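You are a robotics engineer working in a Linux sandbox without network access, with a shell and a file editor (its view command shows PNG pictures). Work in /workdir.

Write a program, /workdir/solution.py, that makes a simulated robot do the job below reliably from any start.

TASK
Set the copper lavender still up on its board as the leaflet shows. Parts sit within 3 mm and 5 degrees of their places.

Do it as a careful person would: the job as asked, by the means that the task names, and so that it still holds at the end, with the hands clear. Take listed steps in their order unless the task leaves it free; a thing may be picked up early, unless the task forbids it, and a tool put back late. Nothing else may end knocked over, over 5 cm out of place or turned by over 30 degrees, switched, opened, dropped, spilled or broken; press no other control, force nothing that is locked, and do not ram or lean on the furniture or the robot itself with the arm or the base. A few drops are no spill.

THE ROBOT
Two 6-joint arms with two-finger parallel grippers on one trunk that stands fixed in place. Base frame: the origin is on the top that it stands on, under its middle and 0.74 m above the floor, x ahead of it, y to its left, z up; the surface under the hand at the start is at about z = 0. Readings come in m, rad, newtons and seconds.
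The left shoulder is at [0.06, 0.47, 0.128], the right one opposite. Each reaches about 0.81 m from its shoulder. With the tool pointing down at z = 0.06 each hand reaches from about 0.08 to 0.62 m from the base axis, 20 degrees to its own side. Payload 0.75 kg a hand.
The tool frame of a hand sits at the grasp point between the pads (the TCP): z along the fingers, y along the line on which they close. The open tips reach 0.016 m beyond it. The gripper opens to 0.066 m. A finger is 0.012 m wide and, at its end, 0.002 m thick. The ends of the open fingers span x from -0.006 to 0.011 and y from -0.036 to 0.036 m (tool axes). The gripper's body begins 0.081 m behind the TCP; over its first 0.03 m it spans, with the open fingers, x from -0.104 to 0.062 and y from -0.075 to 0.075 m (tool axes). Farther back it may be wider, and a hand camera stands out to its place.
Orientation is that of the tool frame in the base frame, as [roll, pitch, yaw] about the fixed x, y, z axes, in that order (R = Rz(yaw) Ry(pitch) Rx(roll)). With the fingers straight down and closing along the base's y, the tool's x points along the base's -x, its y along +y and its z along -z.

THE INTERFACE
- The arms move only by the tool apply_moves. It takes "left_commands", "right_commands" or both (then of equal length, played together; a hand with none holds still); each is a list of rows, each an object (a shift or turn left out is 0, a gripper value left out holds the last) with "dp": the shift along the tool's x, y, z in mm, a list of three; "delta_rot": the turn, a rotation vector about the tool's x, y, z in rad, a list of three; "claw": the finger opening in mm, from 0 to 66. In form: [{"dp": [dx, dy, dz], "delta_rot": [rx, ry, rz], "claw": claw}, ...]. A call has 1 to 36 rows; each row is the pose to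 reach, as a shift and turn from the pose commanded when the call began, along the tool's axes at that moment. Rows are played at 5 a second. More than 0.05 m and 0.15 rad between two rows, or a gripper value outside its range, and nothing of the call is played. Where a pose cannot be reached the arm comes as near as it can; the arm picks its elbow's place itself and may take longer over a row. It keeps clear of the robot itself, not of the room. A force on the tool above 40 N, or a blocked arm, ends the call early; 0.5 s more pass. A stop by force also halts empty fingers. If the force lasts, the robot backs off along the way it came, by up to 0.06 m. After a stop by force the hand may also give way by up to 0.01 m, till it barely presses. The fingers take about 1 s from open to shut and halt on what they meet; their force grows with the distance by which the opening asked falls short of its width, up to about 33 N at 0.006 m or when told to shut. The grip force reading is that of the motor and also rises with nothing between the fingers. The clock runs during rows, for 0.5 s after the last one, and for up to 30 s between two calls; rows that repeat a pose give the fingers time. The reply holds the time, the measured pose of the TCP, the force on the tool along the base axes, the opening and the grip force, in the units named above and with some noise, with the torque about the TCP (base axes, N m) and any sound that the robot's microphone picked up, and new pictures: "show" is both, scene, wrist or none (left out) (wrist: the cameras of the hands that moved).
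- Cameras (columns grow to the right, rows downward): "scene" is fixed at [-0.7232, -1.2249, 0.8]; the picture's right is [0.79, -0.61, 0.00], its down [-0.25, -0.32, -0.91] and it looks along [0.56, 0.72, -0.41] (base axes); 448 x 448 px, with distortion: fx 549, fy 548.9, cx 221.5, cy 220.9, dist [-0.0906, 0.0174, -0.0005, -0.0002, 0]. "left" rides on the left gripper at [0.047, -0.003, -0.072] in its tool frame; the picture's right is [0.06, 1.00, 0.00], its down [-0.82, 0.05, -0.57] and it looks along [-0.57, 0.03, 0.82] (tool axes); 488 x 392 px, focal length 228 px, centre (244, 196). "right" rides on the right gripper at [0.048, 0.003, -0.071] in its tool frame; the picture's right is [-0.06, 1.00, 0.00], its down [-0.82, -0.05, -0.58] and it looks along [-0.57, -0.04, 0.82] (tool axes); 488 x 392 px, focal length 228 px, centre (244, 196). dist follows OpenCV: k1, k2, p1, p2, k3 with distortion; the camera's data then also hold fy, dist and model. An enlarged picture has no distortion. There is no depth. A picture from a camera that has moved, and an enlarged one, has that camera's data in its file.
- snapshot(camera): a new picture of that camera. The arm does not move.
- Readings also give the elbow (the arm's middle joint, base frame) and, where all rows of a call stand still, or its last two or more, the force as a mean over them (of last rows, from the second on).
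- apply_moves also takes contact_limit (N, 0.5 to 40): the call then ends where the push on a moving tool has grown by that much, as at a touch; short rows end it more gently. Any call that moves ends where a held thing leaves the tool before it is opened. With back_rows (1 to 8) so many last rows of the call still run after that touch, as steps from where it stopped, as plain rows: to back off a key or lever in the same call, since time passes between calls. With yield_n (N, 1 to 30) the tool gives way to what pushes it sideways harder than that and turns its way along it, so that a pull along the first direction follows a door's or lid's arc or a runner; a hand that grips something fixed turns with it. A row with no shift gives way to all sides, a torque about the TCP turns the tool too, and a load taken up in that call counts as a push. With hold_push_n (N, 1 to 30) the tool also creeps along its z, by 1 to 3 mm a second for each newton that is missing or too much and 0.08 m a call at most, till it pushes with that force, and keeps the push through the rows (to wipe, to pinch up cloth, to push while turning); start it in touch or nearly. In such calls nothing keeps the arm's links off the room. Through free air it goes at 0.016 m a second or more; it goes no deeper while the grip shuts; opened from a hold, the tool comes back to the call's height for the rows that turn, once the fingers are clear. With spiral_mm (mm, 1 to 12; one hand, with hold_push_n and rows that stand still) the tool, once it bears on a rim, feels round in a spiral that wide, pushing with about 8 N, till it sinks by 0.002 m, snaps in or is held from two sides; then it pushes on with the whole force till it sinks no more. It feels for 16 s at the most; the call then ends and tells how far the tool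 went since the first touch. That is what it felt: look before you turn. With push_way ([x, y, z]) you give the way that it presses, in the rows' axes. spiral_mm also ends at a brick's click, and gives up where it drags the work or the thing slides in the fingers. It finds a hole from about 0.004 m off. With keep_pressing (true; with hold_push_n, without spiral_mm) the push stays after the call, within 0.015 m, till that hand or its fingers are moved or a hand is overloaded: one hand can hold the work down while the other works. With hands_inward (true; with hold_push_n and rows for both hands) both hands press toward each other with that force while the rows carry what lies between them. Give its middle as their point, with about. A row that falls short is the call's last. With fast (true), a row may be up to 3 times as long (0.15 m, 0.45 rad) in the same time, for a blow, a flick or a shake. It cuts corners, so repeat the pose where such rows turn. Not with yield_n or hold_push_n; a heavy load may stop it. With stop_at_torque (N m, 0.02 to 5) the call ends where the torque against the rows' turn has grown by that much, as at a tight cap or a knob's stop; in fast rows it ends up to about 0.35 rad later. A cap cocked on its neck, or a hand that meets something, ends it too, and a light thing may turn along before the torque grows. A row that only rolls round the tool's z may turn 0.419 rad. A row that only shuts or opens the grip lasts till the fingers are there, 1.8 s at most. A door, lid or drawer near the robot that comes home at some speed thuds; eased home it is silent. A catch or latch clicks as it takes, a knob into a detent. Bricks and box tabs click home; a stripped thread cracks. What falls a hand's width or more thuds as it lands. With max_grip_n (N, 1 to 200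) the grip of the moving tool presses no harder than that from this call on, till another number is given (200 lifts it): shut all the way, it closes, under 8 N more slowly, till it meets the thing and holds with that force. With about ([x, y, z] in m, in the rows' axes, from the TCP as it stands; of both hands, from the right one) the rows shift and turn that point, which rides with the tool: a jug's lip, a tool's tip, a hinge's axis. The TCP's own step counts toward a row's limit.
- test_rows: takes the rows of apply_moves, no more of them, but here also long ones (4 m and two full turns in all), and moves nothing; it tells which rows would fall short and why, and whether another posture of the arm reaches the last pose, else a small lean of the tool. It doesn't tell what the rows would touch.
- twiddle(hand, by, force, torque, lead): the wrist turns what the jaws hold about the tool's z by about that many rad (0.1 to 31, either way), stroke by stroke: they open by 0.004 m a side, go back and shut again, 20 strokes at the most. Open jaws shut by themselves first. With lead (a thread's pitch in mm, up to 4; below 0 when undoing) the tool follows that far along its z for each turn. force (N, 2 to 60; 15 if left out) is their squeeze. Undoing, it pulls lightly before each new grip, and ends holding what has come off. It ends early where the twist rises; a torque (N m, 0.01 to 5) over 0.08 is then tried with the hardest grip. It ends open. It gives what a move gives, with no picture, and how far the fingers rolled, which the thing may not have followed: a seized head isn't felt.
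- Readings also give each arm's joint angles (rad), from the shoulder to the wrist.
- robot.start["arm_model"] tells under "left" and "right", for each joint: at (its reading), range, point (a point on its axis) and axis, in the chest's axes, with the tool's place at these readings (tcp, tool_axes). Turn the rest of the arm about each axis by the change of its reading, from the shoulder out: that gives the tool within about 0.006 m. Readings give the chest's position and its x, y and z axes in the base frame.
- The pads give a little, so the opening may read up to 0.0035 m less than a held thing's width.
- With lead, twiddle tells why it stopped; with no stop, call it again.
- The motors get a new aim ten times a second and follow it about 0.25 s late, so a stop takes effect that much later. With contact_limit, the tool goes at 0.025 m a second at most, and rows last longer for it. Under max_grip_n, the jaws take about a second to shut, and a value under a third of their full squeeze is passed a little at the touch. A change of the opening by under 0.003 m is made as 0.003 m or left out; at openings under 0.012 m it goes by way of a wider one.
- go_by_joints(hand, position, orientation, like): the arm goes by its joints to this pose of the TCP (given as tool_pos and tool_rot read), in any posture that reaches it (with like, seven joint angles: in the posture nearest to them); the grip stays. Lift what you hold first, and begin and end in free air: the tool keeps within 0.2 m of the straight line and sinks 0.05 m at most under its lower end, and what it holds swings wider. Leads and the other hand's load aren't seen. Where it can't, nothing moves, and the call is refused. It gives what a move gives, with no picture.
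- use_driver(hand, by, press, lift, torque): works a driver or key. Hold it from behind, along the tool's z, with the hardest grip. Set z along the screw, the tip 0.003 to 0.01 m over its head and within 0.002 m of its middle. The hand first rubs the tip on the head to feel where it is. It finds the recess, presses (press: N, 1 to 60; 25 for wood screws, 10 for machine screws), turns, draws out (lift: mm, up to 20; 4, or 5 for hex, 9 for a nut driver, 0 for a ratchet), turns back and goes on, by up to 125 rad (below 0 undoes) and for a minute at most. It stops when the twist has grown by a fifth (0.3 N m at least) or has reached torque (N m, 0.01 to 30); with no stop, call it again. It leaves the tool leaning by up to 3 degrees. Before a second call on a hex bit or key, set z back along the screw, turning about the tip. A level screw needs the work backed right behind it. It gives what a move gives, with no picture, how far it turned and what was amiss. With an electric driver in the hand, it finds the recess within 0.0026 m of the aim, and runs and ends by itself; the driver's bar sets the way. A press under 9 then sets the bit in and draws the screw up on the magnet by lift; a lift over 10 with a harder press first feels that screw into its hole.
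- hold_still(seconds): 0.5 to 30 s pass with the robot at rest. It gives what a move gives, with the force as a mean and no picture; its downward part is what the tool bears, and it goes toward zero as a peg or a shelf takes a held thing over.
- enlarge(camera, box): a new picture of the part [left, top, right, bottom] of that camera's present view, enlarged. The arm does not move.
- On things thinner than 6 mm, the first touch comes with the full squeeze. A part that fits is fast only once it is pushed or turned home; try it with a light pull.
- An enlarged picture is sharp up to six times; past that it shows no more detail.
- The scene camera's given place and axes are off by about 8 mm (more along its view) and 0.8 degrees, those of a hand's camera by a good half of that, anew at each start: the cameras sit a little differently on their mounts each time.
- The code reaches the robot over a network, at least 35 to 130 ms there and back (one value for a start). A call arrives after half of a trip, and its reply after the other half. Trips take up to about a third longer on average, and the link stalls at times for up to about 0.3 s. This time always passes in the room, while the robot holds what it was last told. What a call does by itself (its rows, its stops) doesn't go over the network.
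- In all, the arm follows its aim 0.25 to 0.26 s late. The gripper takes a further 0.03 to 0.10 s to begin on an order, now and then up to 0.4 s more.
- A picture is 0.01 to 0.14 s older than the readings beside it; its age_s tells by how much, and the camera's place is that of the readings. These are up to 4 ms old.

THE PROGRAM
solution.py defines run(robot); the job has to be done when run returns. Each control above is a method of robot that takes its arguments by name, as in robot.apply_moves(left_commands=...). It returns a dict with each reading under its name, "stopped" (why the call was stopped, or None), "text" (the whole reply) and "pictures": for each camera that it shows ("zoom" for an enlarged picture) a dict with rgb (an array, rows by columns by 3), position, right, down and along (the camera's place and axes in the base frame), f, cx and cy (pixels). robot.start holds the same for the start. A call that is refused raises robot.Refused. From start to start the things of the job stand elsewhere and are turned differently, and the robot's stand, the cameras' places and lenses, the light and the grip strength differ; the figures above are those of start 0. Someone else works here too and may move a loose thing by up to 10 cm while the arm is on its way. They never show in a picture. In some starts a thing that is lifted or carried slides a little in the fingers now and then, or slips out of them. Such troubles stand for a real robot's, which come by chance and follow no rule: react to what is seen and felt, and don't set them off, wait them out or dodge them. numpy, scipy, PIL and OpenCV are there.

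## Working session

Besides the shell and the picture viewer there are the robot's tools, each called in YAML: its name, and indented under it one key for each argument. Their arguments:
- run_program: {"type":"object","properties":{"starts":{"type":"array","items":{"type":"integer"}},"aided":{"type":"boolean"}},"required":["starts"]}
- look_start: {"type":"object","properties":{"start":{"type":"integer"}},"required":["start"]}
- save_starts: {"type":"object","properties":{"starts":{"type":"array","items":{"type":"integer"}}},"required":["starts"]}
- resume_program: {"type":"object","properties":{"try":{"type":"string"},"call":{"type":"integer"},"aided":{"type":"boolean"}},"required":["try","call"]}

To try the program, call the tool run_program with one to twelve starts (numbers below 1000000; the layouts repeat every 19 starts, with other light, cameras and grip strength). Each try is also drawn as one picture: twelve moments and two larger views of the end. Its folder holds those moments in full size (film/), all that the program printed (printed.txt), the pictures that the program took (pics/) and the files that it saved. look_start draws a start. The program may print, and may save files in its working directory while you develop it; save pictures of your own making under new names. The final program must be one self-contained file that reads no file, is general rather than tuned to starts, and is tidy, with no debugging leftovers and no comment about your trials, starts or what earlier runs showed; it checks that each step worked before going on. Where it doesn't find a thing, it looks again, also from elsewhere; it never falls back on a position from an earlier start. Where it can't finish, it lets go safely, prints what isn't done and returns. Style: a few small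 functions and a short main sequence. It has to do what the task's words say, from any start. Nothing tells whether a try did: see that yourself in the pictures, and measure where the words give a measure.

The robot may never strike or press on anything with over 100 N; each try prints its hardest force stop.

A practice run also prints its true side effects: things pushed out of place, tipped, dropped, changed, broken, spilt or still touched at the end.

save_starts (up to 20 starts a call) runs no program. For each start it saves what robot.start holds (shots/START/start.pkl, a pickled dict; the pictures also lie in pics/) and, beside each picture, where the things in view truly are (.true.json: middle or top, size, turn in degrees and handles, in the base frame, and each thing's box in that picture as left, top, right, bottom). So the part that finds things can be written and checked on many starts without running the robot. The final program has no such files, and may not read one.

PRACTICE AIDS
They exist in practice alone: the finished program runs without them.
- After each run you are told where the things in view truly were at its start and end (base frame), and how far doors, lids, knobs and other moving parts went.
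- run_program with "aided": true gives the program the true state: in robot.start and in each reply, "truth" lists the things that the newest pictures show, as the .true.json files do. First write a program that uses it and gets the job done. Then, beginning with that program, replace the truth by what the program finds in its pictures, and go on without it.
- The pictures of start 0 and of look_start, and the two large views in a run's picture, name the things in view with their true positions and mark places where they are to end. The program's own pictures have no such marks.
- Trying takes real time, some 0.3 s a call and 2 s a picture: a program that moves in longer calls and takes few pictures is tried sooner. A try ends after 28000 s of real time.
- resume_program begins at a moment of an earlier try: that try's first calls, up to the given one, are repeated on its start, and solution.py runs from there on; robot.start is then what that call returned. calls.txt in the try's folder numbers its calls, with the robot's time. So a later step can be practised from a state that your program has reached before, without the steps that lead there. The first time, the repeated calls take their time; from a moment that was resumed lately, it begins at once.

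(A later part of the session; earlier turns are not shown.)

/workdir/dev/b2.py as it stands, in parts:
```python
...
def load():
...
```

```bash
cd /workdir; cat dev/vis.py dev/ba.py dev/shapes.py
```

```text
import numpy as np, cv2
from scipy.spatial.transform import Rotation as Rot
from scipy.ndimage import map_coordinates
class View:
    def __init__(s,pic):
        s.rgb=pic['rgb']; s.f=pic['f']; s.c=np.array([pic['cx'],pic['cy']])-0.5
        s.p=np.array(pic['position'])*1000
        s.R=Rot.from_matrix(np.array([pic['right'],pic['down'],pic['along']]).T).as_matrix()
        lab=cv2.cvtColor(s.rgb.astype(np.float32)/255,cv2.COLOR_RGB2Lab)
        s.lab=cv2.GaussianBlur(lab,(0,0),0.6)
    def pix(s,X):  # camera frame
        return X[...,:2]/np.maximum(X[...,2:],1)*s.f+s.c
class Lathe:
    def __init__(s,prof,at=(0,0,0),gap=0):
        # prof: (r,z,crease) counter-clockwise (outside going up)
        a=np.array(prof,float); s.rz=a[:,:2]; s.crease=a[:,2]; s.at=np.array(at,float); s.gap=gap
        s.lo=s.rz[:,1].min(); s.hi=s.rz[:,1].max(); s.rmax=s.rz[:,0].max()
        m=np.zeros((int((s.hi-s.lo)*8)+16,int(s.rmax*8)+16),np.uint8)
        cv2.fillPoly(m,[np.round((s.rz-[0,s.lo-1])*8*16).astype(np.int32)],1,shift=4)
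        s.solid=cv2.erode(m,np.ones((5,5)))>0
    def samples(s,eye,step):
        e=eye-s.at; rho=np.hypot(e[0],e[1])+1e-6; pc=np.arctan2(e[1],e[0])
        a=s.rz; d=np.roll(a,-1,0)-a; ln=np.linalg.norm(d,axis=1); nr,nz=d[:,1]/ln,-d[:,0]/ln
        k=nz*(e[2]-a[:,1])-nr*a[:,0]
        out=[]
        for i,(r,z) in enumerate(a):
            if r>0.5:
                n=max(10,int(2*np.pi*r/step)); ph=np.arange(n)*2*np.pi/n
                f1=nr[i]*rho*np.cos(ph-pc)+k[i]>0; f0=nr[i-1]*rho*np.cos(ph-pc)+k[i-1]>0
                convex=d[i-1,0]*d[i,1]-d[i-1,1]*d[i,0]>0
                sil=(f0!=f1)&convex
                ok=sil|(f0&f1&(s.crease[i]>0))
                if s.crease[i]<0: ok[:]=False
                out+=[(i,0,p,0,w) for p,w in zip(ph[ok],np.where(sil,1,s.crease[i])[ok])]
            if abs(nr[i])>0.05 and abs(k[i]/(nr[i]*rho))<1 and nr[i]>0:
                dp=np.arccos(-k[i]/(nr[i]*rho)); n=int(ln[i]/step+0.5)
                out+=[(i,(j+0.5)/n,pc+sg*dp,1,1) for j in range(n) for sg in(-1,1)]
        S=np.array(out).reshape(-1,5)
        if s.gap: S=S[np.cos(S[:,2])<np.cos(s.gap)]
        return S
    def points(s,S,rz=None,at=None):
        a=s.rz if rz is None else rz; i=S[:,0].astype(int); d=(np.roll(a,-1,0)-a)[i]; q=a[i]+d*S[:,1:2]
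        c,n=np.cos(S[:,2]),np.sin(S[:,2])
        P=np.c_[q[:,0]*c,q[:,0]*n,q[:,1]]+(s.at if at is None else at)
        T=np.where(S[:,3:4]>0,np.c_[d[:,0]*c,d[:,0]*n,d[:,1]],np.c_[-n,c,0*c])
        return P,T/np.linalg.norm(T,axis=1,keepdims=True)
    def hides(s,P,eye):
        P=P-s.at; d=eye-s.at-P; L=np.linalg.norm(d,axis=1); d=d/L[:,None]
        mid=np.array([0,0,(s.lo+s.hi)/2]); rad=np.hypot(s.rmax,(s.hi-s.lo)/2)
        t0=((mid-P)*d).sum(1); h2=rad**2-((mid-P)**2).sum(1)+t0**2
        near=np.flatnonzero((h2>0)&(t0+rad>0)); out=np.zeros(len(P),bool)
        if len(near):
            h=np.sqrt(h2[near]); a=np.maximum(t0[near]-h,0); b=np.maximum(t0[near]+h,0)
            t=a[:,None]+(b-a)[:,None]*np.linspace(0,1,int(rad*2.5))
            X=P[near,None]+t[...,None]*d[near,None]
            r=np.clip(np.hypot(X[...,0],X[...,1])*8+.5,0,s.solid.shape[1]-1).astype(int); z=np.clip((X[...,2]-s.lo+1)*8+.5,0,s.solid.shape[0]-1).astype(int)
            out[near]=s.solid[z,r].any(1)
        return out
def edges(v,uv,nrm,w):
    """edge strength along the normals: offsets, response"""
    s=np.arange(-w-1,w+1.01,0.5); tan=nrm[:,::-1]*[1,-1]; acc=0
    for t in(-1.5,0,1.5):
        g=(uv[:,None]+s[:,None]*nrm[:,None]+t*tan[:,None]).astype(np.float32)
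        acc=acc+cv2.remap(v.lab,g[...,0],g[...,1],cv2.INTER_CUBIC,borderMode=cv2.BORDER_REPLICATE)/3
    g=np.linalg.norm(acc[:,2:]-acc[:,:-2],axis=2)
    a,b,c=g[:,:-2],g[:,1:-1],g[:,2:]
    peak=(b>a)&(b>=c)
    off=s[2:-2]+0.25*(a-c)/np.minimum(a-2*b+c,-1e-6)*peak
    return off,b*peak
def pick(off,st,sig):
    w=st**2/(st**2+2.5**2)*np.sqrt(st)*np.exp(-0.5*(off/sig)**2)
    k=w.argmax(1); i=np.arange(len(k)); s=st[i,k]
    return off[i,k],s**2/(s**2+2.5**2)*w[i,k]/(w.sum(1)+1e-9)
def fingermask(v):
    L=v.lab[...,0]; m=((L<22)&(np.hypot(v.lab[...,1],v.lab[...,2])<14)).astype(np.uint8)
    m=cv2.morphologyEx(m,cv2.MORPH_OPEN,np.ones((7,7)))
    n,lab,st,_=cv2.connectedComponentsWithStats(m); H,W=m.shape
    k=[i for i in range(1,n) if st[i,1]+st[i,3]>=H-1 or (st[i,4]>1500 and (st[i,0]==0 or st[i,0]+st[i,2]>=W))]
    return cv2.dilate(np.isin(lab,k).astype(np.uint8),np.ones((9,9)))>0
# bundle adjustment of shapes, object places and camera poses
import pickle,sys,json; sys.path.insert(0,'dev')
from vis import *
from kin import Rz
import scipy.sparse as sp
from scipy.sparse.linalg import spsolve
class Model:
    def __init__(s,spec,par): s.spec=spec; s.par=dict(par); s.build()
    def raw(s,par=None): return s.spec(type('P',(),par or s.par))
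    def build(s): s.L={n:[Lathe(*x) for x in v] for n,v in s.raw().items()}
def gather(M,v,objs,step_px=5):
    """objs: name->(pos,yaw). returns list of (name,k,S)"""
    out=[]; H,W=v.rgb.shape[:2]
    if not hasattr(v,'mask'): v.mask=fingermask(v)
    for n,(pos,yaw) in objs.items():
        if getattr(v,'only',None) and n not in v.only: continue
        Ro=Rz(yaw); eye=Ro.T@(v.p-pos)
        for k,l in enumerate(M.L[n]):
            X=v.R.T@(Ro@l.at+pos-v.p)
            if X[2]<20: continue
            u=v.pix(X); m=(l.rmax+l.hi)*2*v.f/X[2]
            if u[0]<-m or u[1]<-m or u[0]>W+m or u[1]>H+m: continue
            S=l.samples(eye,step_px*X[2]/v.f)
            if not len(S): continue
            P,T=l.points(S); Pw=P@Ro.T+pos; uv=v.pix((Pw-v.p)@v.R)
            ok=(uv[:,0]>4)&(uv[:,1]>4)&(uv[:,0]<W-5)&(uv[:,1]<H-5)
            S,Pw,uv=S[ok],Pw[ok],uv[ok]
            ok=~v.mask[uv[:,1].astype(int),uv[:,0].astype(int)]; S,Pw=S[ok],Pw[ok]
            for n2,(p2,y2) in objs.items():
                if np.linalg.norm(p2-pos)>330: continue
                for l2 in M.L[n2]:
                    if len(S) and l2.rmax>5:
                        ok=~l2.hides((Pw-p2)@Rz(y2),Rz(y2).T@(v.p-p2)); S,Pw=S[ok],Pw[ok]
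            if len(S): out.append((n,k,S))
    return out
def draw(M,v,objs,sc=2):
    im=cv2.resize(v.rgb[:,:,::-1],None,fx=sc,fy=sc,interpolation=cv2.INTER_CUBIC)
    for n,k,S in gather(M,v,objs,4):
        pos,yaw=objs[n]; P,T=M.L[n][k].points(S); uv=v.pix((P@Rz(yaw).T+pos-v.p)@v.R)
        for u in (uv+.5)*sc-.5: cv2.circle(im,(int(u[0]*16),int(u[1]*16)),12,(255,255,0),-1,cv2.LINE_AA,4)
    return im
def adjust(M,views,scenes,sig,free=(),camprior=(8,0.05),objprior=0.3,parprior=2.0,objfree=True):
    """views have .scene (key in scenes). One Gauss-Newton step"""
    free=list(free); ok=[(sc,n) for sc in scenes for n in scenes[sc]]; oi={k:len(free)+3*i for i,k in enumerate(ok)}; c0=len(free)+3*len(ok); N=c0+6*len(views)
    H=np.zeros((N,N)); g=np.zeros(N); base=M.raw(); pert=[M.raw({**M.par,f:M.par[f]+0.01}) for f in free]; stats=[]
    for vi,v in enumerate(views):
        objs=scenes[v.scene]; rs=[]
        for n,k,S in gather(M,v,objs):
            pos,yaw=objs[n]; Ro=Rz(yaw); l=M.L[n][k]; P,T=l.points(S); Pw=P@Ro.T+pos; X=(Pw-v.p)@v.R; uv=v.pix(X)
            t=v.pix(X+0.01*(T@Ro.T)@v.R)-uv; t/=np.linalg.norm(t,axis=1,keepdims=True)+1e-12; nrm=t[:,::-1]*[1,-1]
            sg=sig*max(1,(v.f/X[:,2].mean())**0.5/1.5)
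            off,w=pick(*edges(v,uv,nrm,np.ceil(2.5*sg)),sg); w=w*S[:,4]/(1+(off/(0.5*sg))**2)/0.5**2/3
            G=np.c_[nrm,-(nrm*X[:,:2]).sum(1)/X[:,2]]*v.f/X[:,2:]; Gw=G@v.R.T
            cols=[c0+6*vi+j for j in range(6)]+[oi[v.scene,n]+j for j in range(3)]
            J=[-Gw,-np.cross(Pw-v.p,Gw),Gw[:,:2],np.cross(Pw-pos,Gw)[:,2:]]
            for fi,pp in enumerate(pert):
                x=pp[n][k]
                if x[:2]!=base[n][k][:2]:
                    P2,_=l.points(S,np.array(x[0],float)[:,:2],np.array(x[1],float) if len(x)>1 else None); J.append((((P2-P)@Ro.T)*Gw).sum(1,keepdims=True)/0.01); cols.append(fi)
            J=np.hstack(J); H[np.ix_(cols,cols)]+=J.T@(J*w[:,None]); g[cols]+=J.T@(w*off); rs.append((off,w))
        if rs:
            o=np.concatenate([a for a,b in rs]); w=np.concatenate([b for a,b in rs]); stats.append((len(o),np.sqrt((w*o*o).sum()/(w.sum()+1e-9))))
        if not hasattr(v,'p0'): v.p0,v.R0=v.p.copy(),v.R.copy()
        i=c0+6*vi; wp=np.repeat(1/np.array(getattr(v,'prior',camprior))**2,3); v.H=H[i:i+6,i:i+6].copy()
        H[range(i,i+6),range(i,i+6)]+=wp; g[i:i+6]+=wp*np.r_[v.p0-v.p,Rot.from_matrix(v.R0@v.R.T).as_rotvec()]
    for fi,f in enumerate(free): H[fi,fi]+=1/parprior**2
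    for (sc,n),i in oi.items():
        wp=np.array([1/objprior**2]*2+[1e4]) if n!='board' else np.array([0.01,0.01,100])
        if not objfree: wp=wp*0+1e12
        H[range(i,i+3),range(i,i+3)]+=wp
        if n!='board' and objfree: g[i:i+2]+=wp[:2]*(TRUE[sc][n][0]-scenes[sc][n][0])[:2]
    x=np.linalg.solve(H,g); M.sd=dict(zip(free,np.sqrt(np.diag(np.linalg.inv(H)))))
    for fi,f in enumerate(free): M.par[f]+=x[fi]
    if free: M.build()
    for (sc,n),i in oi.items():
        pos,yaw=scenes[sc][n]; scenes[sc][n]=(pos+[x[i],x[i+1],0],yaw+x[i+2])
    for vi,v in enumerate(views):
        i=c0+6*vi; v.p=v.p+x[i:i+3]; v.R=Rot.from_rotvec(x[i+3:i+6]).as_matrix()@v.R
    return np.array(stats)
TRUE={}
def truth(s):
    T=json.load(open(f'shots/{s}/pics/000_scene.true.json'))['things']; o={}
    for t in T:
        n=t['name'].split()[-1]; p=np.array([*t['centre'][:2],0])*1000; y=np.radians(t['yaw'])
        if n=='cooler': p=p-Rz(y)@[20.5,0,0]
        if n not in('leaflet','holder','pipe'): o[n]=(p,y)
    TRUE[s]=dict(o); return o
def coarse(M,v,objs,rng=40,scale=False):
    """shift search by rotating the camera"""
    UV=[];NR=[]
    for n,k,S in gather(M,v,objs):
        pos,yaw=objs[n]; Ro=Rz(yaw); P,T=M.L[n][k].points(S); X=(P@Ro.T+pos-v.p)@v.R; uv=v.pix(X)
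        t=v.pix(X+0.01*(T@Ro.T)@v.R)-uv; t/=np.linalg.norm(t,axis=1,keepdims=True)+1e-12; UV.append(X); NR.append(t[:,::-1]*[1,-1])
    if not UV: return
    X=np.vstack(UV); NR=np.vstack(NR); b=max(1,v.f/300)
    lab=cv2.GaussianBlur(v.lab,(0,0),b); gx=cv2.Sobel(lab,-1,1,0)/8*b; gy=cv2.Sobel(lab,-1,0,1)/8*b
    best=(-1,); a=np.arange(-rng,rng+1e-9,1.5*b*1000/v.f)/1000
    for ax in a:
        Rs=Rot.from_rotvec(np.c_[a*0+ax,a,a*0]).as_matrix(); uv=v.pix(X@Rs).astype(np.float32)
        e=np.linalg.norm(cv2.remap(gx,uv[...,0],uv[...,1],1)*NR[:,:1]+cv2.remap(gy,uv[...,0],uv[...,1],1)*NR[:,1:],axis=2)
        sc=(e/(e+3)).mean(1); k=sc.argmax()
        if sc[k]>best[0]: best=(sc[k],Rs[k])
    if not hasattr(v,'p0'): v.p0,v.R0=v.p.copy(),v.R.copy()
    v.R=v.R@best[1]
PAR=dict(bz=15,sx=152,sy=49,sr=4.5,sh=0.5, x1=-100,x2=40,x3=115, o1=45,o2=42.5,o3=41.3,oh=6, i1=26.5,i2=24.2,i3=23.2,ih=5, f1=25.3,f2=23,f3=22,fh=5,
 t1=39,t2=36,t3=34.6,th=65,tf=55,tb=50,tr=38,tp=18,tq=30,tqh=8,
 bu_z1=15,bu_r2=20.5,bu_z2=17.5,bu_r3=8,bu_z3=23,bu_z4=26,bu_w=3.5,
 ri_i=36.5,
 bo_n=27.5,bo_c=26.2,bo_i=25,bo_nz=51,bo_r1=44,bo_z1=36,bo_z0=26,bo_r2=44.5,bo_z2=17,bo_r3=39,bo_z3=8,bo_s=35,
 co_o=27.5,co_c=26.2,co_i=25,co_bz=28,co_bh=2,co_z=7,co_s=24,co_l=10,co_li=21,co_r=28.5,
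 si_r=24.3,si_h=15,si_i=23,si_k=5.5,
 he_o=8.5,he_c=6.8,he_i=5,he_z=46,he_r1=11,he_z1=42,he_r2=26,he_z2=33,he_r3=31,he_z3=27,he_z4=20,he_r5=30.5,he_z5=13,he_r6=27,he_z6=7,he_s=24,
 fl_z1=20,fl_n=10.5,fl_z2=30,fl_i=9,
 cl_b=33.5,cl_h=70,cl_i=31,cl_o=8.5,cl_c=6.8,cl_ii=5,cl_z=78,cl_t=92.5)
PAR.update(bo_n=28.5,bo_c=26.8,bo_i=25.6,bo_nz=48,bo_z3=8,bo_s=35.2,co_o=28.5,co_c=26.8,co_i=25.6,co_z=8,co_s=24.7,co_r=29.3,co_li=22,co_bz=29,co_bh=3,bu_z1=14,bu_r2=21,bu_z2=16,bu_z3=21.4,bu_z4=25.4,he_o=8.8,he_c=7.3,he_i=5.3,he_s=24.7,he_z6=6,cl_o=8.8,cl_c=7.3,cl_ii=5.3)
BZ=[8,14,20,26,30,33,36]; HZ=[6,11,16,20,24,28,31,34,38,41]
PAR.update({f'bo_k{z}':r for z,r in zip(BZ,[41,44,45.6,46,45.5,44.5,41.5])}); PAR.update({f'he_k{z}':r for z,r in zip(HZ,[27.5,30,31.8,32.5,32,30.3,28,23,16,11.5])})
for k in 'bo_r1 bo_z1 bo_z0 bo_r2 bo_z2 bo_r3 he_r1 he_z1 he_r2 he_z2 he_r3 he_z3 he_z4 he_r5 he_z5 he_r6 co_o'.split(): PAR.pop(k)
def spec(p):
    p.co_o=28.5
    def seat(a,b,c,h,z): return [(a,z,.3),(a,z+h,1),(b,z+h,1),(c,z+h-(b-c),1),(c,z,.3)]
    z=p.bz
    board=[([(0,z,0),(p.sr,z,1),(p.sr,z+p.sh,0),(0,z+p.sh,0)],(a*p.sx,b*p.sy,0)) for a in(-1,1) for b in(-1,1)]
    board+=[(seat(p.o1,p.o2,p.o3,p.oh,z),(p.x1,0,0)),(seat(p.i1,p.i2,p.i3,p.ih,z),(p.x1,0,0)),(seat(p.f1,p.f2,p.f3,p.fh,z),(p.x3,0,0)),
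      (seat(p.t1,p.t2,p.t3,p.th-p.tf,p.tf),(p.x2,0,0),0.22),
      ([(0,z,0),(p.tq,z,.3),(p.tq,z+p.tqh,.3),(p.tp,z+p.tqh,0),(p.tp,p.tb,0),(p.tr,p.tb,.3),(p.tr,p.tf,-1),(0,p.tf,0)],(p.x2,0,0))]
    return dict(board=board,
     burner=[([(0,0,0),(22,0,1),(22,p.bu_z1,0),(p.bu_r2,p.bu_z2,0),(p.bu_r3,p.bu_z3,.5),(p.bu_r3,p.bu_z4,1),(p.bu_w,p.bu_z4,1),(p.bu_w,31,0),(0,31,0)],)],
     ring=[([(40,0,1),(40,48,.5),(p.ri_i,48,.5),(p.ri_i,0,1)],)],
     boiler=[([(0,0,0),(p.bo_s,0,1),(p.bo_s,p.bo_z3,0),*[(46 if z==26 else getattr(p,f'bo_k{z}'),p.bo_z3 if z==8 else z,z==8) for z in BZ],(p.bo_n,p.bo_nz,1),(p.bo_n,64,1),(p.bo_c,64,1),(p.bo_i,64-p.bo_c+p.bo_i,1),(p.bo_i,p.bo_nz,0),(0,p.bo_nz,0)],)],
     column=[([(p.co_s,0,1),(p.co_s,p.co_z,0),(p.co_o,p.co_z,1),(p.co_o,p.co_bz-p.co_bh,.5),(p.co_r,p.co_bz,0),(p.co_o,p.co_bz+p.co_bh,.5),(p.co_o,50,1),(p.co_c,50,1),(p.co_i,50-p.co_c+p.co_i,1),(p.co_i,p.co_l,.5),(p.co_li,p.co_l,.5),(p.co_li,0,1)],)],
     sieve=[([(0,0,0),(p.si_r,0,1),(p.si_r,p.si_h,.5),(p.si_i,p.si_h-.01,1),(p.si_k,p.si_h,1),(p.si_k,33,0),(p.si_k-1,34,0),(0,34,0)],)],
     head=[([(0,0,0),(p.he_s,0,1),(p.he_s,p.he_z6,0),*[(32.5 if z==20 else getattr(p,f'he_k{z}'),p.he_z6 if z==6 else z,z==6) for z in HZ],(p.he_o,p.he_z,1),(p.he_o,62,1),(p.he_c,62,1),(p.he_i,62-p.he_c+p.he_i,1),(p.he_i,50,0),(0,50,0)],)],
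     flask=[([(0,0,0),(21,0,1),(21,p.fl_z1,0),(p.fl_n,p.fl_z2,.5),(p.fl_n,39,.5),(p.fl_i,39,.5),(p.fl_i,30,0),(0,30,0)],)],
     cooler=[([(0,0,0),(p.cl_b,0,1),(p.cl_b,p.cl_h-3,.5),(34.6,p.cl_h-2.6,0),(35,p.cl_h-1.5,0),(34.5,p.cl_h-.4,0),(33.5,p.cl_h,0),(p.cl_i,p.cl_h-.6,1),(p.cl_i,40,0),(0,40,0)],),
             ([(0,p.cl_z,0),(p.cl_o,p.cl_z,1),(p.cl_o,p.cl_t,1),(p.cl_c,p.cl_t,1),(p.cl_ii,p.cl_t-p.cl_c+p.cl_ii,1),(p.cl_ii,p.cl_z+3,0),(0,p.cl_z+3,0)],)])
```

View /workdir/start0/pics/000_scene.png

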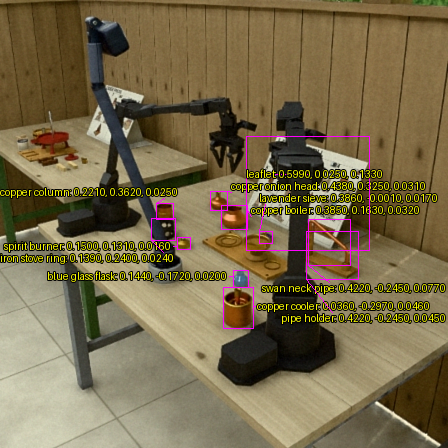

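```bash
cd /workdir; cat dev/p3.py dev/b4.py dev/a3.py dev/a4.py dev/f1.py dev/mt.py; cat shots/0/pics/000_scene.true.json | head -c 2500; ls view
```

```text
CAL={'left':np.array([[-23.37,-10.67,6.38,29.77,-50.98,56.28],[-1.71,0.39,1.58,5.65,0.73,1.32],[0,3.81,-6.83,0,-10.84,0]])/1000,
'right':np.array([[-11.09,16.2,-20.,-7.65,33.29,-1.14],[1.83,-0.02,0.88,2.56,0.34,-0.07],[0,-3.87,2.29,0,-5.16,0]])/1000}
def grav(q):
    return np.array([0,1.2*np.sin(q[1]+.2)+0.9*np.sin(q[1]+q[2])+0.25*np.sin(q[1]+q[2]+q[4]),0.9*np.sin(q[1]+q[2])+0.25*np.sin(q[1]+q[2]+q[4]),0,0.25*np.sin(q[1]+q[2]+q[4]),0])
def true(s,r):
    q=ik(s,*readpose(r,s)); return fk(s,q+CAL[s][0]+CAL[s][2]*grav(q))
def goto(a,p,R,it=2,**kw):
    s=a.side; p=np.array(p)+[0,0.003,0]*np.array(0); q=ik(s,p,R); q=q-CAL[s][0]-CAL[s][2]*grav(q)
    r=a.move(*fk(s,q-[0,0.025,0.008,0,0,0]),hold=1,**(kw if it==0 else {}))
    for i in range(it):
        p0,R0=readpose(r,s); pd,Rd=fk(s,q)
        r=a.move(a.p+(pd-p0),a.R,hold=2,**(kw if i==it-1 else {}))
    return r
def zoomat(a,r,X,size,tag):
    s=a.side; p,R=true(s,r); p0,R0=readpose(r,s); c=r['pictures'][s]
    d=R0@R.T@(np.array(X)-p)+p0-c['position']; z=d@c['along']
    uv=np.array([c['cx']+c['f']*(d@c['right'])/z,c['cy']+c['f']*(d@c['down'])/z]); h=max(33,size*0.62*c['f']/z+8)
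    uv=np.clip(uv,[h*1.245,h],[488-h*1.245,392-h])
    box=[int(np.clip(x,0,m)) for x,m in zip([uv[0]-h*1.245,uv[1]-h,uv[0]+h*1.245,uv[1]+h],[488,392,488,392])]
    keep(tag,a.robot.enlarge(camera=s,box=box),side=s,X=X)
def watch(a,X,size,tag,elev,dist,yaw,off=0.75):
    X=np.array(X); ang=np.radians(90-elev); R=toolR(yaw,ang-off)
    cam=X-dist*np.array([np.cos(yaw)*np.sin(ang),np.sin(yaw)*np.sin(ang),-np.cos(ang)])
    r=goto(a,cam-R@[0.047,0,-0.072],R,it=0,show='wrist',tag=tag)
    zoomat(a,r,X,size,tag+' zoom'); return r
def run(robot):
    A={s:Arm(robot,s) for s in SH}
    T={t['name'].split()[-1]:t for t in robot.start['truth']}
    park={'left':[0.25,0.35,0.25],'right':[0.25,-0.35,0.28]}
    for s in SH: A[s].jump(park[s],toolR(0))
    a,b=A['left'],A['right']
    for w in(66,45,20,0,66):
        a.move(a.p,claw=w,hold=6,show='wrist',tag=f'open{w}')
    X=np.array([0.25,0.1,0.2])
    for yaw in(-1.2,-0.35+0.0,0.4,1.22,-1.92):
        goto(a,X,toolR(yaw))
        watch(b,X+[0,0,0.06],0.2,f'gripper',5,0.26,1.22)
    grips=dict(burner=(0.021,0),ring=(0.046,0.038),boiler=(0.067,0),column=(0.049,0),sieve=(0.036,0),head=(0.063,0))
    for n,(z,off) in grips.items():
        c=np.array([*T[n]['centre'][:2],z]); R=toolR(radial('left',c)); c=c+R[:,1]*off
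        hi=np.array([*c[:2],0.2])
        goto(a,hi,R,0); a.move(a.p,claw=66 if n in('burner','boiler','column') else 40,hold=4)
        goto(a,c+[0,0,0.06],R,1,show='wrist',tag=n+' above'); goto(a,c,R,2,show='wrist',tag=n+' at')
        r=a.move(a.p,claw=0,hold=8,show='wrist',tag=n+' shut')
        r=goto(a,hi,R,0,show='wrist',tag=n+' lifted'); print(n,r['left_gripper_width'],r['left_grip_force'],r['stopped'])
        R2=toolR(-0.9); goto(a,X,R2,1,show='wrist',tag=n+' held')
        C=X-R2[:,1]*off+[0,0,T[n]['centre'][2]-z]
        watch(b,C,max(T[n]['size']),n+' side',25,0.22,1.22)
        watch(b,C,max(T[n]['size']),n+' side',0,0.22,1.22)
        goto(a,hi,R,0); goto(a,c+[0,0,0.03],R,0); goto(a,c-[0,0,0.001],R,2)
        a.move(a.p,claw=66 if n in('burner','boiler','column') else 40,hold=6); goto(a,hi,R,0)
    save(robot)
import sys; sys.path.insert(0,'dev')
from b2 import *
np.set_printoptions(precision=2,suppress=True,linewidth=200)
par={**shapes.PAR,**{k:v for k,v in pickle.load(open('dev/par1.pkl','rb')).items() if '_' not in k}}
M=Model(shapes.spec,par)
V=load(); Z=[v for v in V if v.zoom]
pre=dict(burner='bu_',ring='ri_',boiler='bo_',column='co_',sieve='si_',head='he_',flask='fl_',cooler='cl_')
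good=dict(burner=[1,10],ring=[1,10],boiler=[1,10,5],column=[1,10],sieve=[1,10],head=[1,10],flask=[14,5,10],cooler=[5,10,14])
ims=[]
from kin import *
exec(open('dev/p3.py').read())
L7=pickle.load(open('runs/007_start0/log.pkl','rb'))['log']; HT=dict(burner=31,ring=48,boiler=64,column=50,sieve=34)
for n in sys.argv[1:]:
    vs=[v for v in Z if v.r['tag']==n+' zoom']; scenes={0:{n:truth(0)[n]}}
    for v in vs: v.prior=(6,0.01)
    for s in good[n]:
        d=pickle.load(open(f'runs/004_start{s}/zooms.pkl','rb')); k=[x for x in d if x.endswith(n)][0]
        v=View(d[k][1]); v.scene=s; v.prior=(20,0.012); v.mask=np.zeros(v.rgb.shape[:2],bool); scenes[s]={n:truth(s)[n]}; vs.append(v)
    for v in vs:
        v.mask=np.zeros(v.rgb.shape[:2],bool); coarse(M,v,scenes[v.scene],45)
    for i,r in enumerate(L7):
        if r['tag']==n+' side zoom' and n!='head':
            v=View(r['pictures']['zoom']); p,R=true('right',r); p0,R0=readpose(r,'right'); v.p=R@R0.T@(v.p-p0*1000)+p*1000; v.R=R@R0.T@v.R
            v.scene=100+i; v.prior=(15,0.08); scenes[v.scene]={n:(np.array(r['X'])*1000-[0,0,HT[n]/2],0)}
            if n=='ring': v.mask=np.zeros(v.rgb.shape[:2],bool)
            coarse(M,v,scenes[v.scene],70); vs.insert(0,v)
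            for sg in(6,6,5): adjust(M,[v],{v.scene:scenes[v.scene]},sg,objfree=False)
    free=[k for k in M.par if k.startswith(pre[n])]
    for sg in(4,3,3): adjust(M,vs,scenes,sg,objfree=False)
    for sg in(4,3,3,2,2,2,1.5,1.5,1.2,1,1): st=adjust(M,vs,scenes,sg,free,objfree=False,parprior=0.4)
    print(n,st[:,1],{k:(round(float(M.par[k]),2)) for k in free})
    ims+=[cv2.resize(draw(M,v,scenes[v.scene],1.2),(400,400 if v.rgb.shape[0]>400 else 322)) for v in vs[:4]]
    while len(ims)%4: ims.append(ims[-1]*0)
ims=[np.pad(i,((0,400-i.shape[0]),(0,0),(0,0))) for i in ims]
cv2.imwrite('view/a.png',np.vstack([np.hstack(ims[i:i+4]) for i in range(0,len(ims),4)]))
import pickle,sys,cv2; sys.path.insert(0,'dev')
from kin import *
np.set_printoptions(precision=1,suppress=True,linewidth=200)
def screws(rgb):
    im=rgb.astype(np.float32); g=im[...,0]*0.7+im[...,1]*0.3
    bg=cv2.morphologyEx(g,cv2.MORPH_CLOSE,cv2.getStructuringElement(cv2.MORPH_ELLIPSE,(21,21)))
    m=(g<0.45*bg).astype(np.uint8)
    n,lab,st,cen=cv2.connectedComponentsWithStats(m)
    out=[]
    for i in range(1,n):
        x,y,w,h,a=st[i]
        if a<8 or a>400 or a<0.55*w*h or max(w,h)>2.6*min(w,h) or x<4 or y<4 or x+w>g.shape[1]-4 or y+h>g.shape[0]-4: continue
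        sl=np.s_[y-4:y+h+4,x-4:x+w+4]; mm=(lab[sl]==i).astype(np.uint8)
        d2=cv2.dilate(mm,np.ones((3,3)),iterations=2); ring=(cv2.dilate(d2,np.ones((3,3)))>0)&(d2==0)
        c=im[sl][ring]; sat=(c[:,0]-c[:,2])/(c[:,0]+1)
        if np.percentile(sat,20)<0.45 or np.percentile(g[sl][ring],10)<0.55*np.median(g[sl][ring]): continue
        hi=np.median(g[sl][ring]); lo=g[sl][mm>0].min()
        wt=np.clip((0.8*hi-g[sl])/(0.8*hi-(lo+0.2*(hi-lo))),0,1)*d2
        yy,xx=np.mgrid[sl]
        out.append([(wt*xx).sum()/wt.sum(),(wt*yy).sum()/wt.sum(),wt.sum()])
    return np.array(out).reshape(-1,3)
if __name__=='__main__':
    L=pickle.load(open('runs/005_start0/log.pkl','rb'))['log']
    ims=[]
    for r in L:
        s=r['side']
        if s in r.get('pictures',{}):
            c=r['pictures'][s]; S=screws(c['rgb']); im=c['rgb'][:,:,::-1].copy()
            P=[]
            for u,v,a in S:
                d=c['along']+c['right']*(u-c['cx'])/c['f']+c['down']*(v-c['cy'])/c['f']
                t=(0.015-c['position'][2])/d[2]; P.append((c['position']+t*d)[:2]*1000)
                cv2.circle(im,(int(u),int(v)),9,(255,0,0),2)
            if len(ims)%6==0: print(s,np.round(P).tolist())
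            ims.append(im)
    sel=ims[0:36:6]+ims[49:85:6]
    cv2.imwrite('view/a.png',cv2.resize(np.vstack([np.hstack(sel[i*4:i*4+4]) for i in range(3)]),None,fx=0.7,fy=0.7,interpolation=cv2.INTER_AREA))
import pickle,sys,cv2; sys.path.insert(0,'dev')
from kin import *
from a3 import screws
from scipy.optimize import least_squares
np.set_printoptions(precision=2,suppress=True,linewidth=200)
L=pickle.load(open('runs/005_start0/log.pkl','rb'))['log']+pickle.load(open('runs/006_start0/log.pkl','rb'))['log']
P0=np.array([[220,114,15],[318,114,15],[220,-190,15],[318,-190,15],[386,-1,17],[144,-172,17],[150,131,15]])/1000
obs=[];F=[]
for r in L:
    s=r['side']
    if s in r.get('pictures',{}):
        c=r['pictures'][s]; S=[(u,v,range(4)) for u,v,a in screws(c['rgb'])]
        im=c['rgb'].astype(float)
        for k,m in((4,(im[...,2]>1.35*im[...,1])&(im[...,2]>50)&(im[...,0]>im[...,1])),(5,(im[...,2]>1.15*im[...,0])&(im[...,1]>1.1*im[...,0])&(im[...,2]>70)),(6,(im[...,1]>0.66*im[...,0])&(im[...,2]<0.35*im[...,0])&(im[...,0]>70))):
            m=cv2.morphologyEx(m.astype(np.uint8),cv2.MORPH_CLOSE,np.ones((5,5)))
            n,lab,st,cen=cv2.connectedComponentsWithStats(m)
            for i in range(1,n):
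                if st[i,4]>80 and st[i,0]>0 and st[i,1]>0:
                    pts=cv2.convexHull(np.argwhere(lab==i)[:,::-1].astype(np.int32)); mm=cv2.moments(pts); S.append((mm['m10']/mm['m00'],mm['m01']/mm['m00'],[k]))
        q=ik(s,*readpose(r,s)); p,R=fk(s,q)
        Rc=np.array([c['right'],c['down'],c['along']]).T
        F.append((s,q,R.T@(c['position']-p),R.T@Rc,c['f']))
        for u,v,ks in S:
            d=Rc@[(u+.5-c['cx'])/c['f'],(v+.5-c['cy'])/c['f'],1]; X=c['position']+d*(0.015-c['position'][2])/d[2]
            for k in ks:
                if np.linalg.norm(X-P0[k])<(0.025 if k<4 else 0.04): obs.append((len(F)-1,k,u+.5-c['cx'],v+.5-c['cy']))
obs=np.array(obs); print(len(F),len(obs),np.bincount(obs[:,1].astype(int)))
def grav(q):
    return np.array([0,1.2*np.sin(q[1]+.2)+0.9*np.sin(q[1]+q[2])+0.25*np.sin(q[1]+q[2]+q[4]),0.9*np.sin(q[1]+q[2])+0.25*np.sin(q[1]+q[2]+q[4]),0,0.25*np.sin(q[1]+q[2]+q[4]),0])
def cams(x):
    C=[]
    for s,q,t,Rc,f in F:
        y=x[21:39] if s=='left' else x[39:57]
        p,R=fk(s,q+y[:6]+y[12:18]*grav(q)); C.append((p+R@(t+y[6:9]),R@Rot.from_rotvec(y[9:12]).as_matrix()@Rc))
    return C
def res(x):
    C=cams(x); P=P0+x[:21].reshape(7,3); out=[]
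    for i,k,u,v in obs:
        p,R=C[int(i)]; X=R.T@(P[int(k)]-p); out+=[(X[0]/X[2]*228.4-u)*(1 if k<4 else .4),(X[1]/X[2]*228.4-v)*(1 if k<4 else .4)]
    pr=np.r_[[.02]*12,[.0005,.0005,.003]*3,([.05]*6+[.005]*3+[.01]*3+[.03]*6)*2]
    return np.r_[out,x/pr]
sol=least_squares(res,np.zeros(57),loss='soft_l1',x_scale=0.01)
x=sol.x; print((P0+x[:21].reshape(7,3))*1000); print(x[21:].reshape(6,6)*1000)
r=res(x)[:2*len(obs)].reshape(-1,2)
for k in range(7): print(k,np.median(np.abs(r[obs[:,1]==k]),0),np.percentile(np.abs(r[obs[:,1]==k]),90,axis=0))
pickle.dump(cams(x),open('dev/cams0.pkl','wb'))
import sys; sys.path.insert(0,'dev')
from vis import *
from kin import *
import pickle
from scipy.optimize import least_squares
np.set_printoptions(precision=2,suppress=True,linewidth=200)
G=[]
def mk(r,s):
    v=View(r['pictures'][s]); p,R=readpose(r,s); v.p=R.T@(v.p-p*1000); v.R=R.T@v.R; v.w=r[s+'_gripper_width']*1000; return v
for k in range(19):
    r=pickle.load(open(f'shots/{k}/start.pkl','rb'))
    for s in SH: G.append([mk(r,s)])
print([np.round(g[0].p,1).tolist() for g in G[:8]])
L=pickle.load(open('runs/007_start0/log.pkl','rb'))['log']
G[0]+=[mk(L[i],'left') for i in(0,1,2)]
f=np.array([8,0.3,16, -1,0.2,15.5, 0.37,0.33, -0.37,0.04, 1.5])
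def pts(f,w):
    A,B=f[:3],f[3:6]; t=np.linspace(3,36,14)[:,None]; u=np.linspace(.15,.85,5)[:,None]
    d1=np.array([f[6],f[7],-1]); d2=np.array([f[8],f[9],-1])
    P=np.vstack([A+[0,f[10],0]+t*d1,A+u*(B-A),B+t*1.3*d2])+[0,w/2,0]; T=np.vstack([np.tile(-d1,(14,1)),np.tile(B-A,(5,1)),np.tile(d2,(14,1))])
    return np.vstack([P,P*[1,-1,1]]),np.vstack([T,-T*[1,-1,1]])
def prj(v,m,P): return v.pix((P-v.p-m[:3])@(Rot.from_rotvec(m[3:]).as_matrix()@v.R))
def nrm(v,m,P,T):
    uv=prj(v,m,P); t=prj(v,m,P+.01*T)-uv; t/=np.linalg.norm(t,axis=1,keepdims=True); return uv,t[:,::-1]*[1,-1]
M=np.zeros((len(G),6))
for i,g in enumerate(G):
    v=g[0]; P,T=pts(f,v.w); best=(-1,)
    for dx in np.arange(-8,8.1,1):
      for dy in np.arange(-8,8.1,1):
        for dz in(-5,-2.5,0,2.5,5):
            m=np.r_[v.R@[dx,dy,dz],0,0,0]; uv,n=nrm(v,m,P,T); a=(uv+3*n).astype(np.float32); b=(uv-3*n).astype(np.float32)
            sc=np.abs(np.tanh((cv2.remap(v.lab[...,0],a[:,:1],a[:,1:],1)-cv2.remap(v.lab[...,0],b[:,:1],b[:,1:],1))/20).mean())
            if sc>best[0]: best=(sc,m)
    M[i]=best[1]
for sg in(4,3,2,1.5,1,1):
    obs=[]
    for i,g in enumerate(G):
        for v in g:
            P,T=pts(f,v.w); uv,n=nrm(v,M[i],P,T); off,st=edges(v,uv,n,np.ceil(2.5*sg)); off,w=pick(off,st*(st>5),sg); obs.append((i,v,uv+n*off[:,None],n,np.sqrt(w)))
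    def res(x):
        m=x[11:].reshape(-1,6)
        return np.r_[np.concatenate([((prj(v,m[i],pts(x[:11],v.w)[0])-e)*n).sum(1)*w/0.3 for i,v,e,n,w in obs]),(m/[2.5,2.5,2.5,.005,.005,.005]).ravel()]
    sol=least_squares(res,np.r_[f,M.ravel()],loss='soft_l1',max_nfev=6,x_scale='jac'); f=sol.x[:11]; M=sol.x[11:].reshape(-1,6)
    print(f,np.median(np.abs(sol.fun))*.3)
print(M[:2]*[1,1,1,1000,1000,1000]); print(M.std(0)*[1,1,1,1000,1000,1000],np.abs(M).max(0))
import pickle,sys,cv2,numpy as np,re
L=pickle.load(open(sys.argv[1]+'/log.pkl','rb'))['log']
ims=[]
for i,r in enumerate(L):
    if re.search(sys.argv[2],r['tag']):
        for c,p in r.get('pictures',{}).items():
            im=p['rgb'][:,:,::-1].copy(); im=cv2.resize(im,(488,392)); cv2.putText(im,f"{i} {r['tag']}",(5,385),0,0.6,(255,255,0),2); ims.append(im)
n=int(sys.argv[3]) if len(sys.argv)>3 else 4
while len(ims)%n: ims.append(ims[0]*0)
o=np.vstack([np.hstack(ims[i:i+n]) for i in range(0,len(ims),n)])
sc=float(sys.argv[4]) if len(sys.argv)>4 else 1
cv2.imwrite('view/a.png',cv2.resize(o,None,fx=sc,fy=sc,interpolation=cv2.INTER_AREA))
{"time_s": 0.0, "things": [{"name": "spirit burner", "centre": [0.15, 0.131, 0.016], "size": [0.044, 0.044, 0.031], "yaw": -56.0, "tilt": 0, "foot_top_z": [0.0, 0.031], "box": [177, 237, 190, 249]}, {"name": "iron stove ring", "centre": [0.139, 0.24, 0.024], "size": [0.08, 0.08, 0.048], "yaw": 81.0, "tilt": 0, "foot_top_z": [0.0, 0.048], "box": [151, 218, 175, 240]}, {"name": "copper boiler", "centre": [0.385, 0.163, 0.032], "size": [0.092, 0.092, 0.064], "yaw": -178.0, "tilt": 0, "foot_top_z": [0.0, 0.064], "box": [221, 205, 247, 229]}, {"name": "copper column", "centre": [0.221, 0.362, 0.025], "size": [0.057, 0.057, 0.05], "yaw": -93.0, "tilt": 0, "foot_top_z": [0.0, 0.05], "box":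 [156, 203, 173, 219]}, {"name": "lavender sieve", "centre": [0.386, -0.001, 0.017], "size": [0.049, 0.049, 0.034], "yaw": -153.0, "tilt": 0, "foot_top_z": [0.0, 0.034], "box": [259, 231, 272, 243]}, {"name": "copper onion head", "centre": [0.438, 0.325, 0.031], "size": [0.065, 0.065, 0.062], "yaw": -102.0, "tilt": 0, "foot_top_z": [0.0, 0.062], "box": [210, 191, 227, 210]}, {"name": "blue glass flask", "centre": [0.144, -0.172, 0.02], "size": [0.042, 0.042, 0.039], "yaw": -168.0, "tilt": 0, "foot_top_z": [0.0, 0.039], "box": [233, 270, 248, 287]}, {"name": "copper cooler", "centre": [0.036, -0.297, 0.046], "size": [0.111, 0.07, 0.093], "yaw": 45.0, "tilt": 0, "foot_top_z": [-0.001, 0.093], "box": [223, 287, 253, 328]}, {"name": "swan neck pipe", "centre": [0.422, -0.245, 0.077], "size": [0.158, 0.018, 0.118], "yaw": -83.0, "tilt": 0, "foot_top_z": [0.018, 0.136], "box": [308, 219, 350, 265]}, {"name": "pipe holder", "centre": [0.422, -0.245, 0.045], "size": [0.19, 0.06, 0.089], "yaw": -83.0, "tilt": 0, "foot_top_z": [0.0, 0.089], "box": [306, 231, 358, 279]}, {"name": "leaflet", "centre": [0.599, 0.025, 0.133], "size": [0.42, 0.193, 0.265], "yaw": -89.0, "tilt": 0, "foot_top_z": [0.0, 0.265], "box": [246, 136, 369, 250]}]}a.png
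m_left0.png
m_left1.png
m_right0.png
m_right1.png
m_scene0.png
m_scene1.png
z0.png
z1.png
```

```bash
cd /workdir; python3 -c "
import pickle
for r in ['006_start0','007_start0']:
    L=pickle.load(open(f'runs/{r}/log.pkl','rb'))['log']
    print(r,[(i,l['tag'],list(l.get('pictures',{}))) for i,l in enumerate(L) if l.get('pictures')])
print(pickle.load(open('dev/par1.pkl','rb')))
"
```

```text
006_start0 [(2, 'burner', ['left']), (3, 'burner zoom', ['zoom']), (6, 'burner', ['left']), (7, 'burner zoom', ['zoom']), (10, 'ring', ['left']), (11, 'ring zoom', ['zoom']), (14, 'ring', ['left']), (15, 'ring zoom', ['zoom']), (18, 'boiler', ['left']), (19, 'boiler zoom', ['zoom']), (22, 'boiler', ['left']), (23, 'boiler zoom', ['zoom']), (26, 'column', ['left']), (27, 'column zoom', ['zoom']), (30, 'column', ['left']), (31, 'column zoom', ['zoom']), (34, 'sieve', ['left']), (35, 'sieve zoom', ['zoom']), (38, 'sieve', ['left']), (39, 'sieve zoom', ['zoom']), (42, 'head', ['left']), (43, 'head zoom', ['zoom']), (46, 'head', ['left']), (47, 'head zoom', ['zoom']), (50, 'rings', ['left']), (51, 'rings zoom', ['zoom']), (54, 'rings', ['left']), (55, 'rings zoom', ['zoom']), (58, 'stand', ['left']), (59, 'stand zoom', ['zoom']), (63, 'flask', ['right']), (64, 'flask zoom', ['zoom']), (67, 'cooler', ['right']), (68, 'cooler zoom', ['zoom']), (71, 'stand', ['right']), (72, 'stand zoom', ['zoom']), (75, 'stand', ['right']), (76, 'stand zoom', ['zoom']), (79, 'small', ['right']), (80, 'small zoom', ['zoom']), (83, 'small', ['right']), (84, 'small zoom', ['zoom']), (87, 'pipe', ['right']), (88, 'pipe zoom', ['zoom']), (91, 'pipe', ['right']), (92, 'pipe zoom', ['zoom'])]
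007_start0 [(0, 'open66', ['left']), (1, 'open45', ['left']), (2, 'open20', ['left']), (3, 'open0', ['left']), (4, 'open66', ['left']), (8, 'gripper', ['right']), (9, 'gripper zoom', ['zoom']), (13, 'gripper', ['right']), (14, 'gripper zoom', ['zoom']), (18, 'gripper', ['right']), (19, 'gripper zoom', ['zoom']), (23, 'gripper', ['right']), (24, 'gripper zoom', ['zoom']), (28, 'gripper', ['right']), (29, 'gripper zoom', ['zoom']), (33, 'burner above', ['left']), (36, 'burner at', ['left']), (37, 'burner shut', ['left']), (38, 'burner lifted', ['left']), (40, 'burner held', ['left']), (41, 'burner side', ['right']), (42, 'burner side zoom', ['zoom']), (43, 'burner side', ['right']), (44, 'burner side zoom', ['zoom']), (55, 'ring above', ['left']), (58, 'ring at', ['left']), (59, 'ring shut', ['left']), (60, 'ring lifted', ['left']), (62, 'ring held', ['left']), (63, 'ring side', ['right']), (64, 'ring side zoom', ['zoom']), (65, 'ring side', ['right']), (66, 'ring side zoom', ['zoom']), (77, 'boiler above', ['left']), (80, 'boiler at', ['left']), (81, 'boiler shut', ['left']), (82, 'boiler lifted', ['left']), (84, 'boiler held', ['left']), (85, 'boiler side', ['right']), (86, 'boiler side zoom', ['zoom']), (87, 'boiler side', ['right']), (88, 'boiler side zoom', ['zoom']), (99, 'column above', ['left']), (102, 'column at', ['left']), (103, 'column shut', ['left']), (104, 'column lifted', ['left']), (106, 'column held', ['left']), (107, 'column side', ['right']), (108, 'column side zoom', ['zoom']), (109, 'column side', ['right']), (110, 'column side zoom', ['zoom']), (121, 'sieve above', ['left']), (124, 'sieve at', ['left']), (125, 'sieve shut', ['left']), (126, 'sieve lifted', ['left']), (128, 'sieve held', ['left']), (129, 'sieve side', ['right']), (130, 'sieve side zoom',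 ['zoom']), (131, 'sieve side', ['right']), (132, 'sieve side zoom', ['zoom']), (143, 'head above', ['left']), (146, 'head at', ['left']), (147, 'head shut', ['left']), (148, 'head lifted', ['left']), (150, 'head held', ['left']), (151, 'head side', ['right']), (152, 'head side zoom', ['zoom']), (153, 'head side', ['right']), (154, 'head side zoom', ['zoom'])]
{'bz': 14.5, 'sx': 149, 'sy': 49, 'sr': np.float64(3.4585039130156527), 'sh': 0.5, 'x1': np.float64(-95.02657817464052), 'x2': np.float64(45.31759798721828), 'x3': np.float64(117.33350133042481), 'o1': np.float64(44.11131021814128), 'o2': np.float64(41.26038107797923), 'o3': np.float64(41.268902372335624), 'oh': np.float64(4.040700487367842), 'i1': np.float64(25.599001189378832), 'i2': np.float64(23.47439113109228), 'i3': np.float64(23.22928851276376), 'ih': np.float64(2.771519635547615), 'f1': np.float64(25.06030176135697), 'f2': np.float64(22.797038461112987), 'f3': np.float64(21.750437285867992), 'fh': np.float64(4.943415270589569), 't1': np.float64(40.999172593717546), 't2': np.float64(36.85666434961922), 't3': np.float64(35.57599461509782), 'th': np.float64(73.75177023887), 'tf': np.float64(62.81851174425064), 'tb': np.float64(55.095227516858074), 'tr': np.float64(39.20477570121028), 'tp': np.float64(17.56583274321525), 'tq': np.float64(33.92186273177931), 'tqh': np.float64(5.924836306256012), 'bu_z1': 15, 'bu_r2': 20.5, 'bu_z2': 17.5, 'bu_r3': 8, 'bu_z3': 23, 'bu_z4': 26, 'bu_w': 3.5, 'ri_i': 36.5, 'bo_n': 27.5, 'bo_c': 26.2, 'bo_i': 25, 'bo_nz': 51, 'bo_r1': 44, 'bo_z1': 36, 'bo_z0': 26, 'bo_r2': 44.5, 'bo_z2': 17, 'bo_r3': 39, 'bo_z3': 8, 'bo_s': 35, 'co_o': 27.5, 'co_c': 26.2, 'co_i': 25, 'co_bz': 28, 'co_bh': 2, 'co_z': 7, 'co_s': 24, 'co_l': 10, 'co_li': 21, 'co_r': 28.5, 'si_r': 24.3, 'si_h': 15, 'si_i':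 23, 'si_k': 5.5, 'he_o': 8.5, 'he_c': 6.8, 'he_i': 5, 'he_z': 46, 'he_r1': 11, 'he_z1': 42, 'he_r2': 26, 'he_z2': 33, 'he_r3': 31, 'he_z3': 27, 'he_z4': 20, 'he_r5': 30.5, 'he_z5': 13, 'he_r6': 27, 'he_z6': 7, 'he_s': 24, 'fl_z1': 20, 'fl_n': 10.5, 'fl_z2': 30, 'fl_i': 9, 'cl_b': 33.5, 'cl_h': 70, 'cl_i': 31, 'cl_o': 8.5, 'cl_c': 6.8, 'cl_ii': 5, 'cl_z': 78, 'cl_t': 92.5}
```

```bash
cd /workdir; cat dev/b2.py; sed -i "s/p,R=true('right',r); p0,R0=readpose(r,'right')/p,R=true('right',L7[i-1]); p0,R0=readpose(L7[i-1],'right')/" dev/b4.py; time python3 dev/b4.py burner boiler column sieve
```

```text
import sys; sys.path.insert(0,'dev')
from ba import *
import shapes
def load():
    L=pickle.load(open('runs/005_start0/log.pkl','rb'))['log']+pickle.load(open('runs/006_start0/log.pkl','rb'))['log']
    C=pickle.load(open('dev/cams0.pkl','rb')); V=[];k=0
    for r in L:
        s=r['side']
        for cam in (s,'zoom'):
            if cam in r.get('pictures',{}):
                v=View(r['pictures'][cam]); v.scene=0; v.r={a:x for a,x in r.items() if a!='pictures'}; v.zoom=cam=='zoom'
                if cam==s: k+=1
                v.p,v.R=C[k-1][0]*1000,C[k-1][1]; V.append(v)
    return V
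if __name__=='__main__':
    par=dict(shapes.PAR,sx=149,bz=14.5,sr=4,x1=-100,x2=40,x3=115,th=72,tf=62,tb=57)
    M=Model(shapes.spec,par)
    objs=truth(0); objs['board']=(np.array([272.8,-51.3,0]),np.radians(-90.8))
    V=load(); Z=[v for v in V if v.zoom]
    ims=[draw(M,v,objs,1.3) for v in [Z[i] for i in(12,13,14,17,18,19)]]
    cv2.imwrite('view/a.png',np.vstack([np.hstack(ims[:3]),np.hstack(ims[3:])]))
burner [0.48 0.32 0.32 0.36 0.35 0.36] {'bu_z1': 14.15, 'bu_r2': 21.08, 'bu_z2': 16.0, 'bu_r3': 8.04, 'bu_z3': 21.49, 'bu_z4': 25.56, 'bu_w': 3.62}
boiler [0.5  0.41 0.36 0.33 0.34 0.36 0.37] {'bo_n': 28.18, 'bo_c': 27.19, 'bo_i': 25.81, 'bo_nz': 48.74, 'bo_z3': 8.51, 'bo_s': 35.61, 'bo_k8': 42.47, 'bo_k14': 44.23, 'bo_k20': 45.94, 'bo_k26': 46.0, 'bo_k30': 44.68, 'bo_k33': 43.73, 'bo_k36': 41.85}
column [0.38 0.33 0.24 0.34 0.27 0.29] {'co_c': 26.8, 'co_i': 25.54, 'co_bz': 28.94, 'co_bh': 3.0, 'co_z': 7.86, 'co_s': 24.1, 'co_l': 10.17, 'co_li': 21.91, 'co_r': 29.23}
sieve [0.64 0.7  0.49 0.6  0.73 0.69] {'si_r': 24.11, 'si_h': 15.87, 'si_i': 24.07, 'si_k': 5.9}
real	0m4.011s
user	0m3.800s
sys	0m0.461s
```

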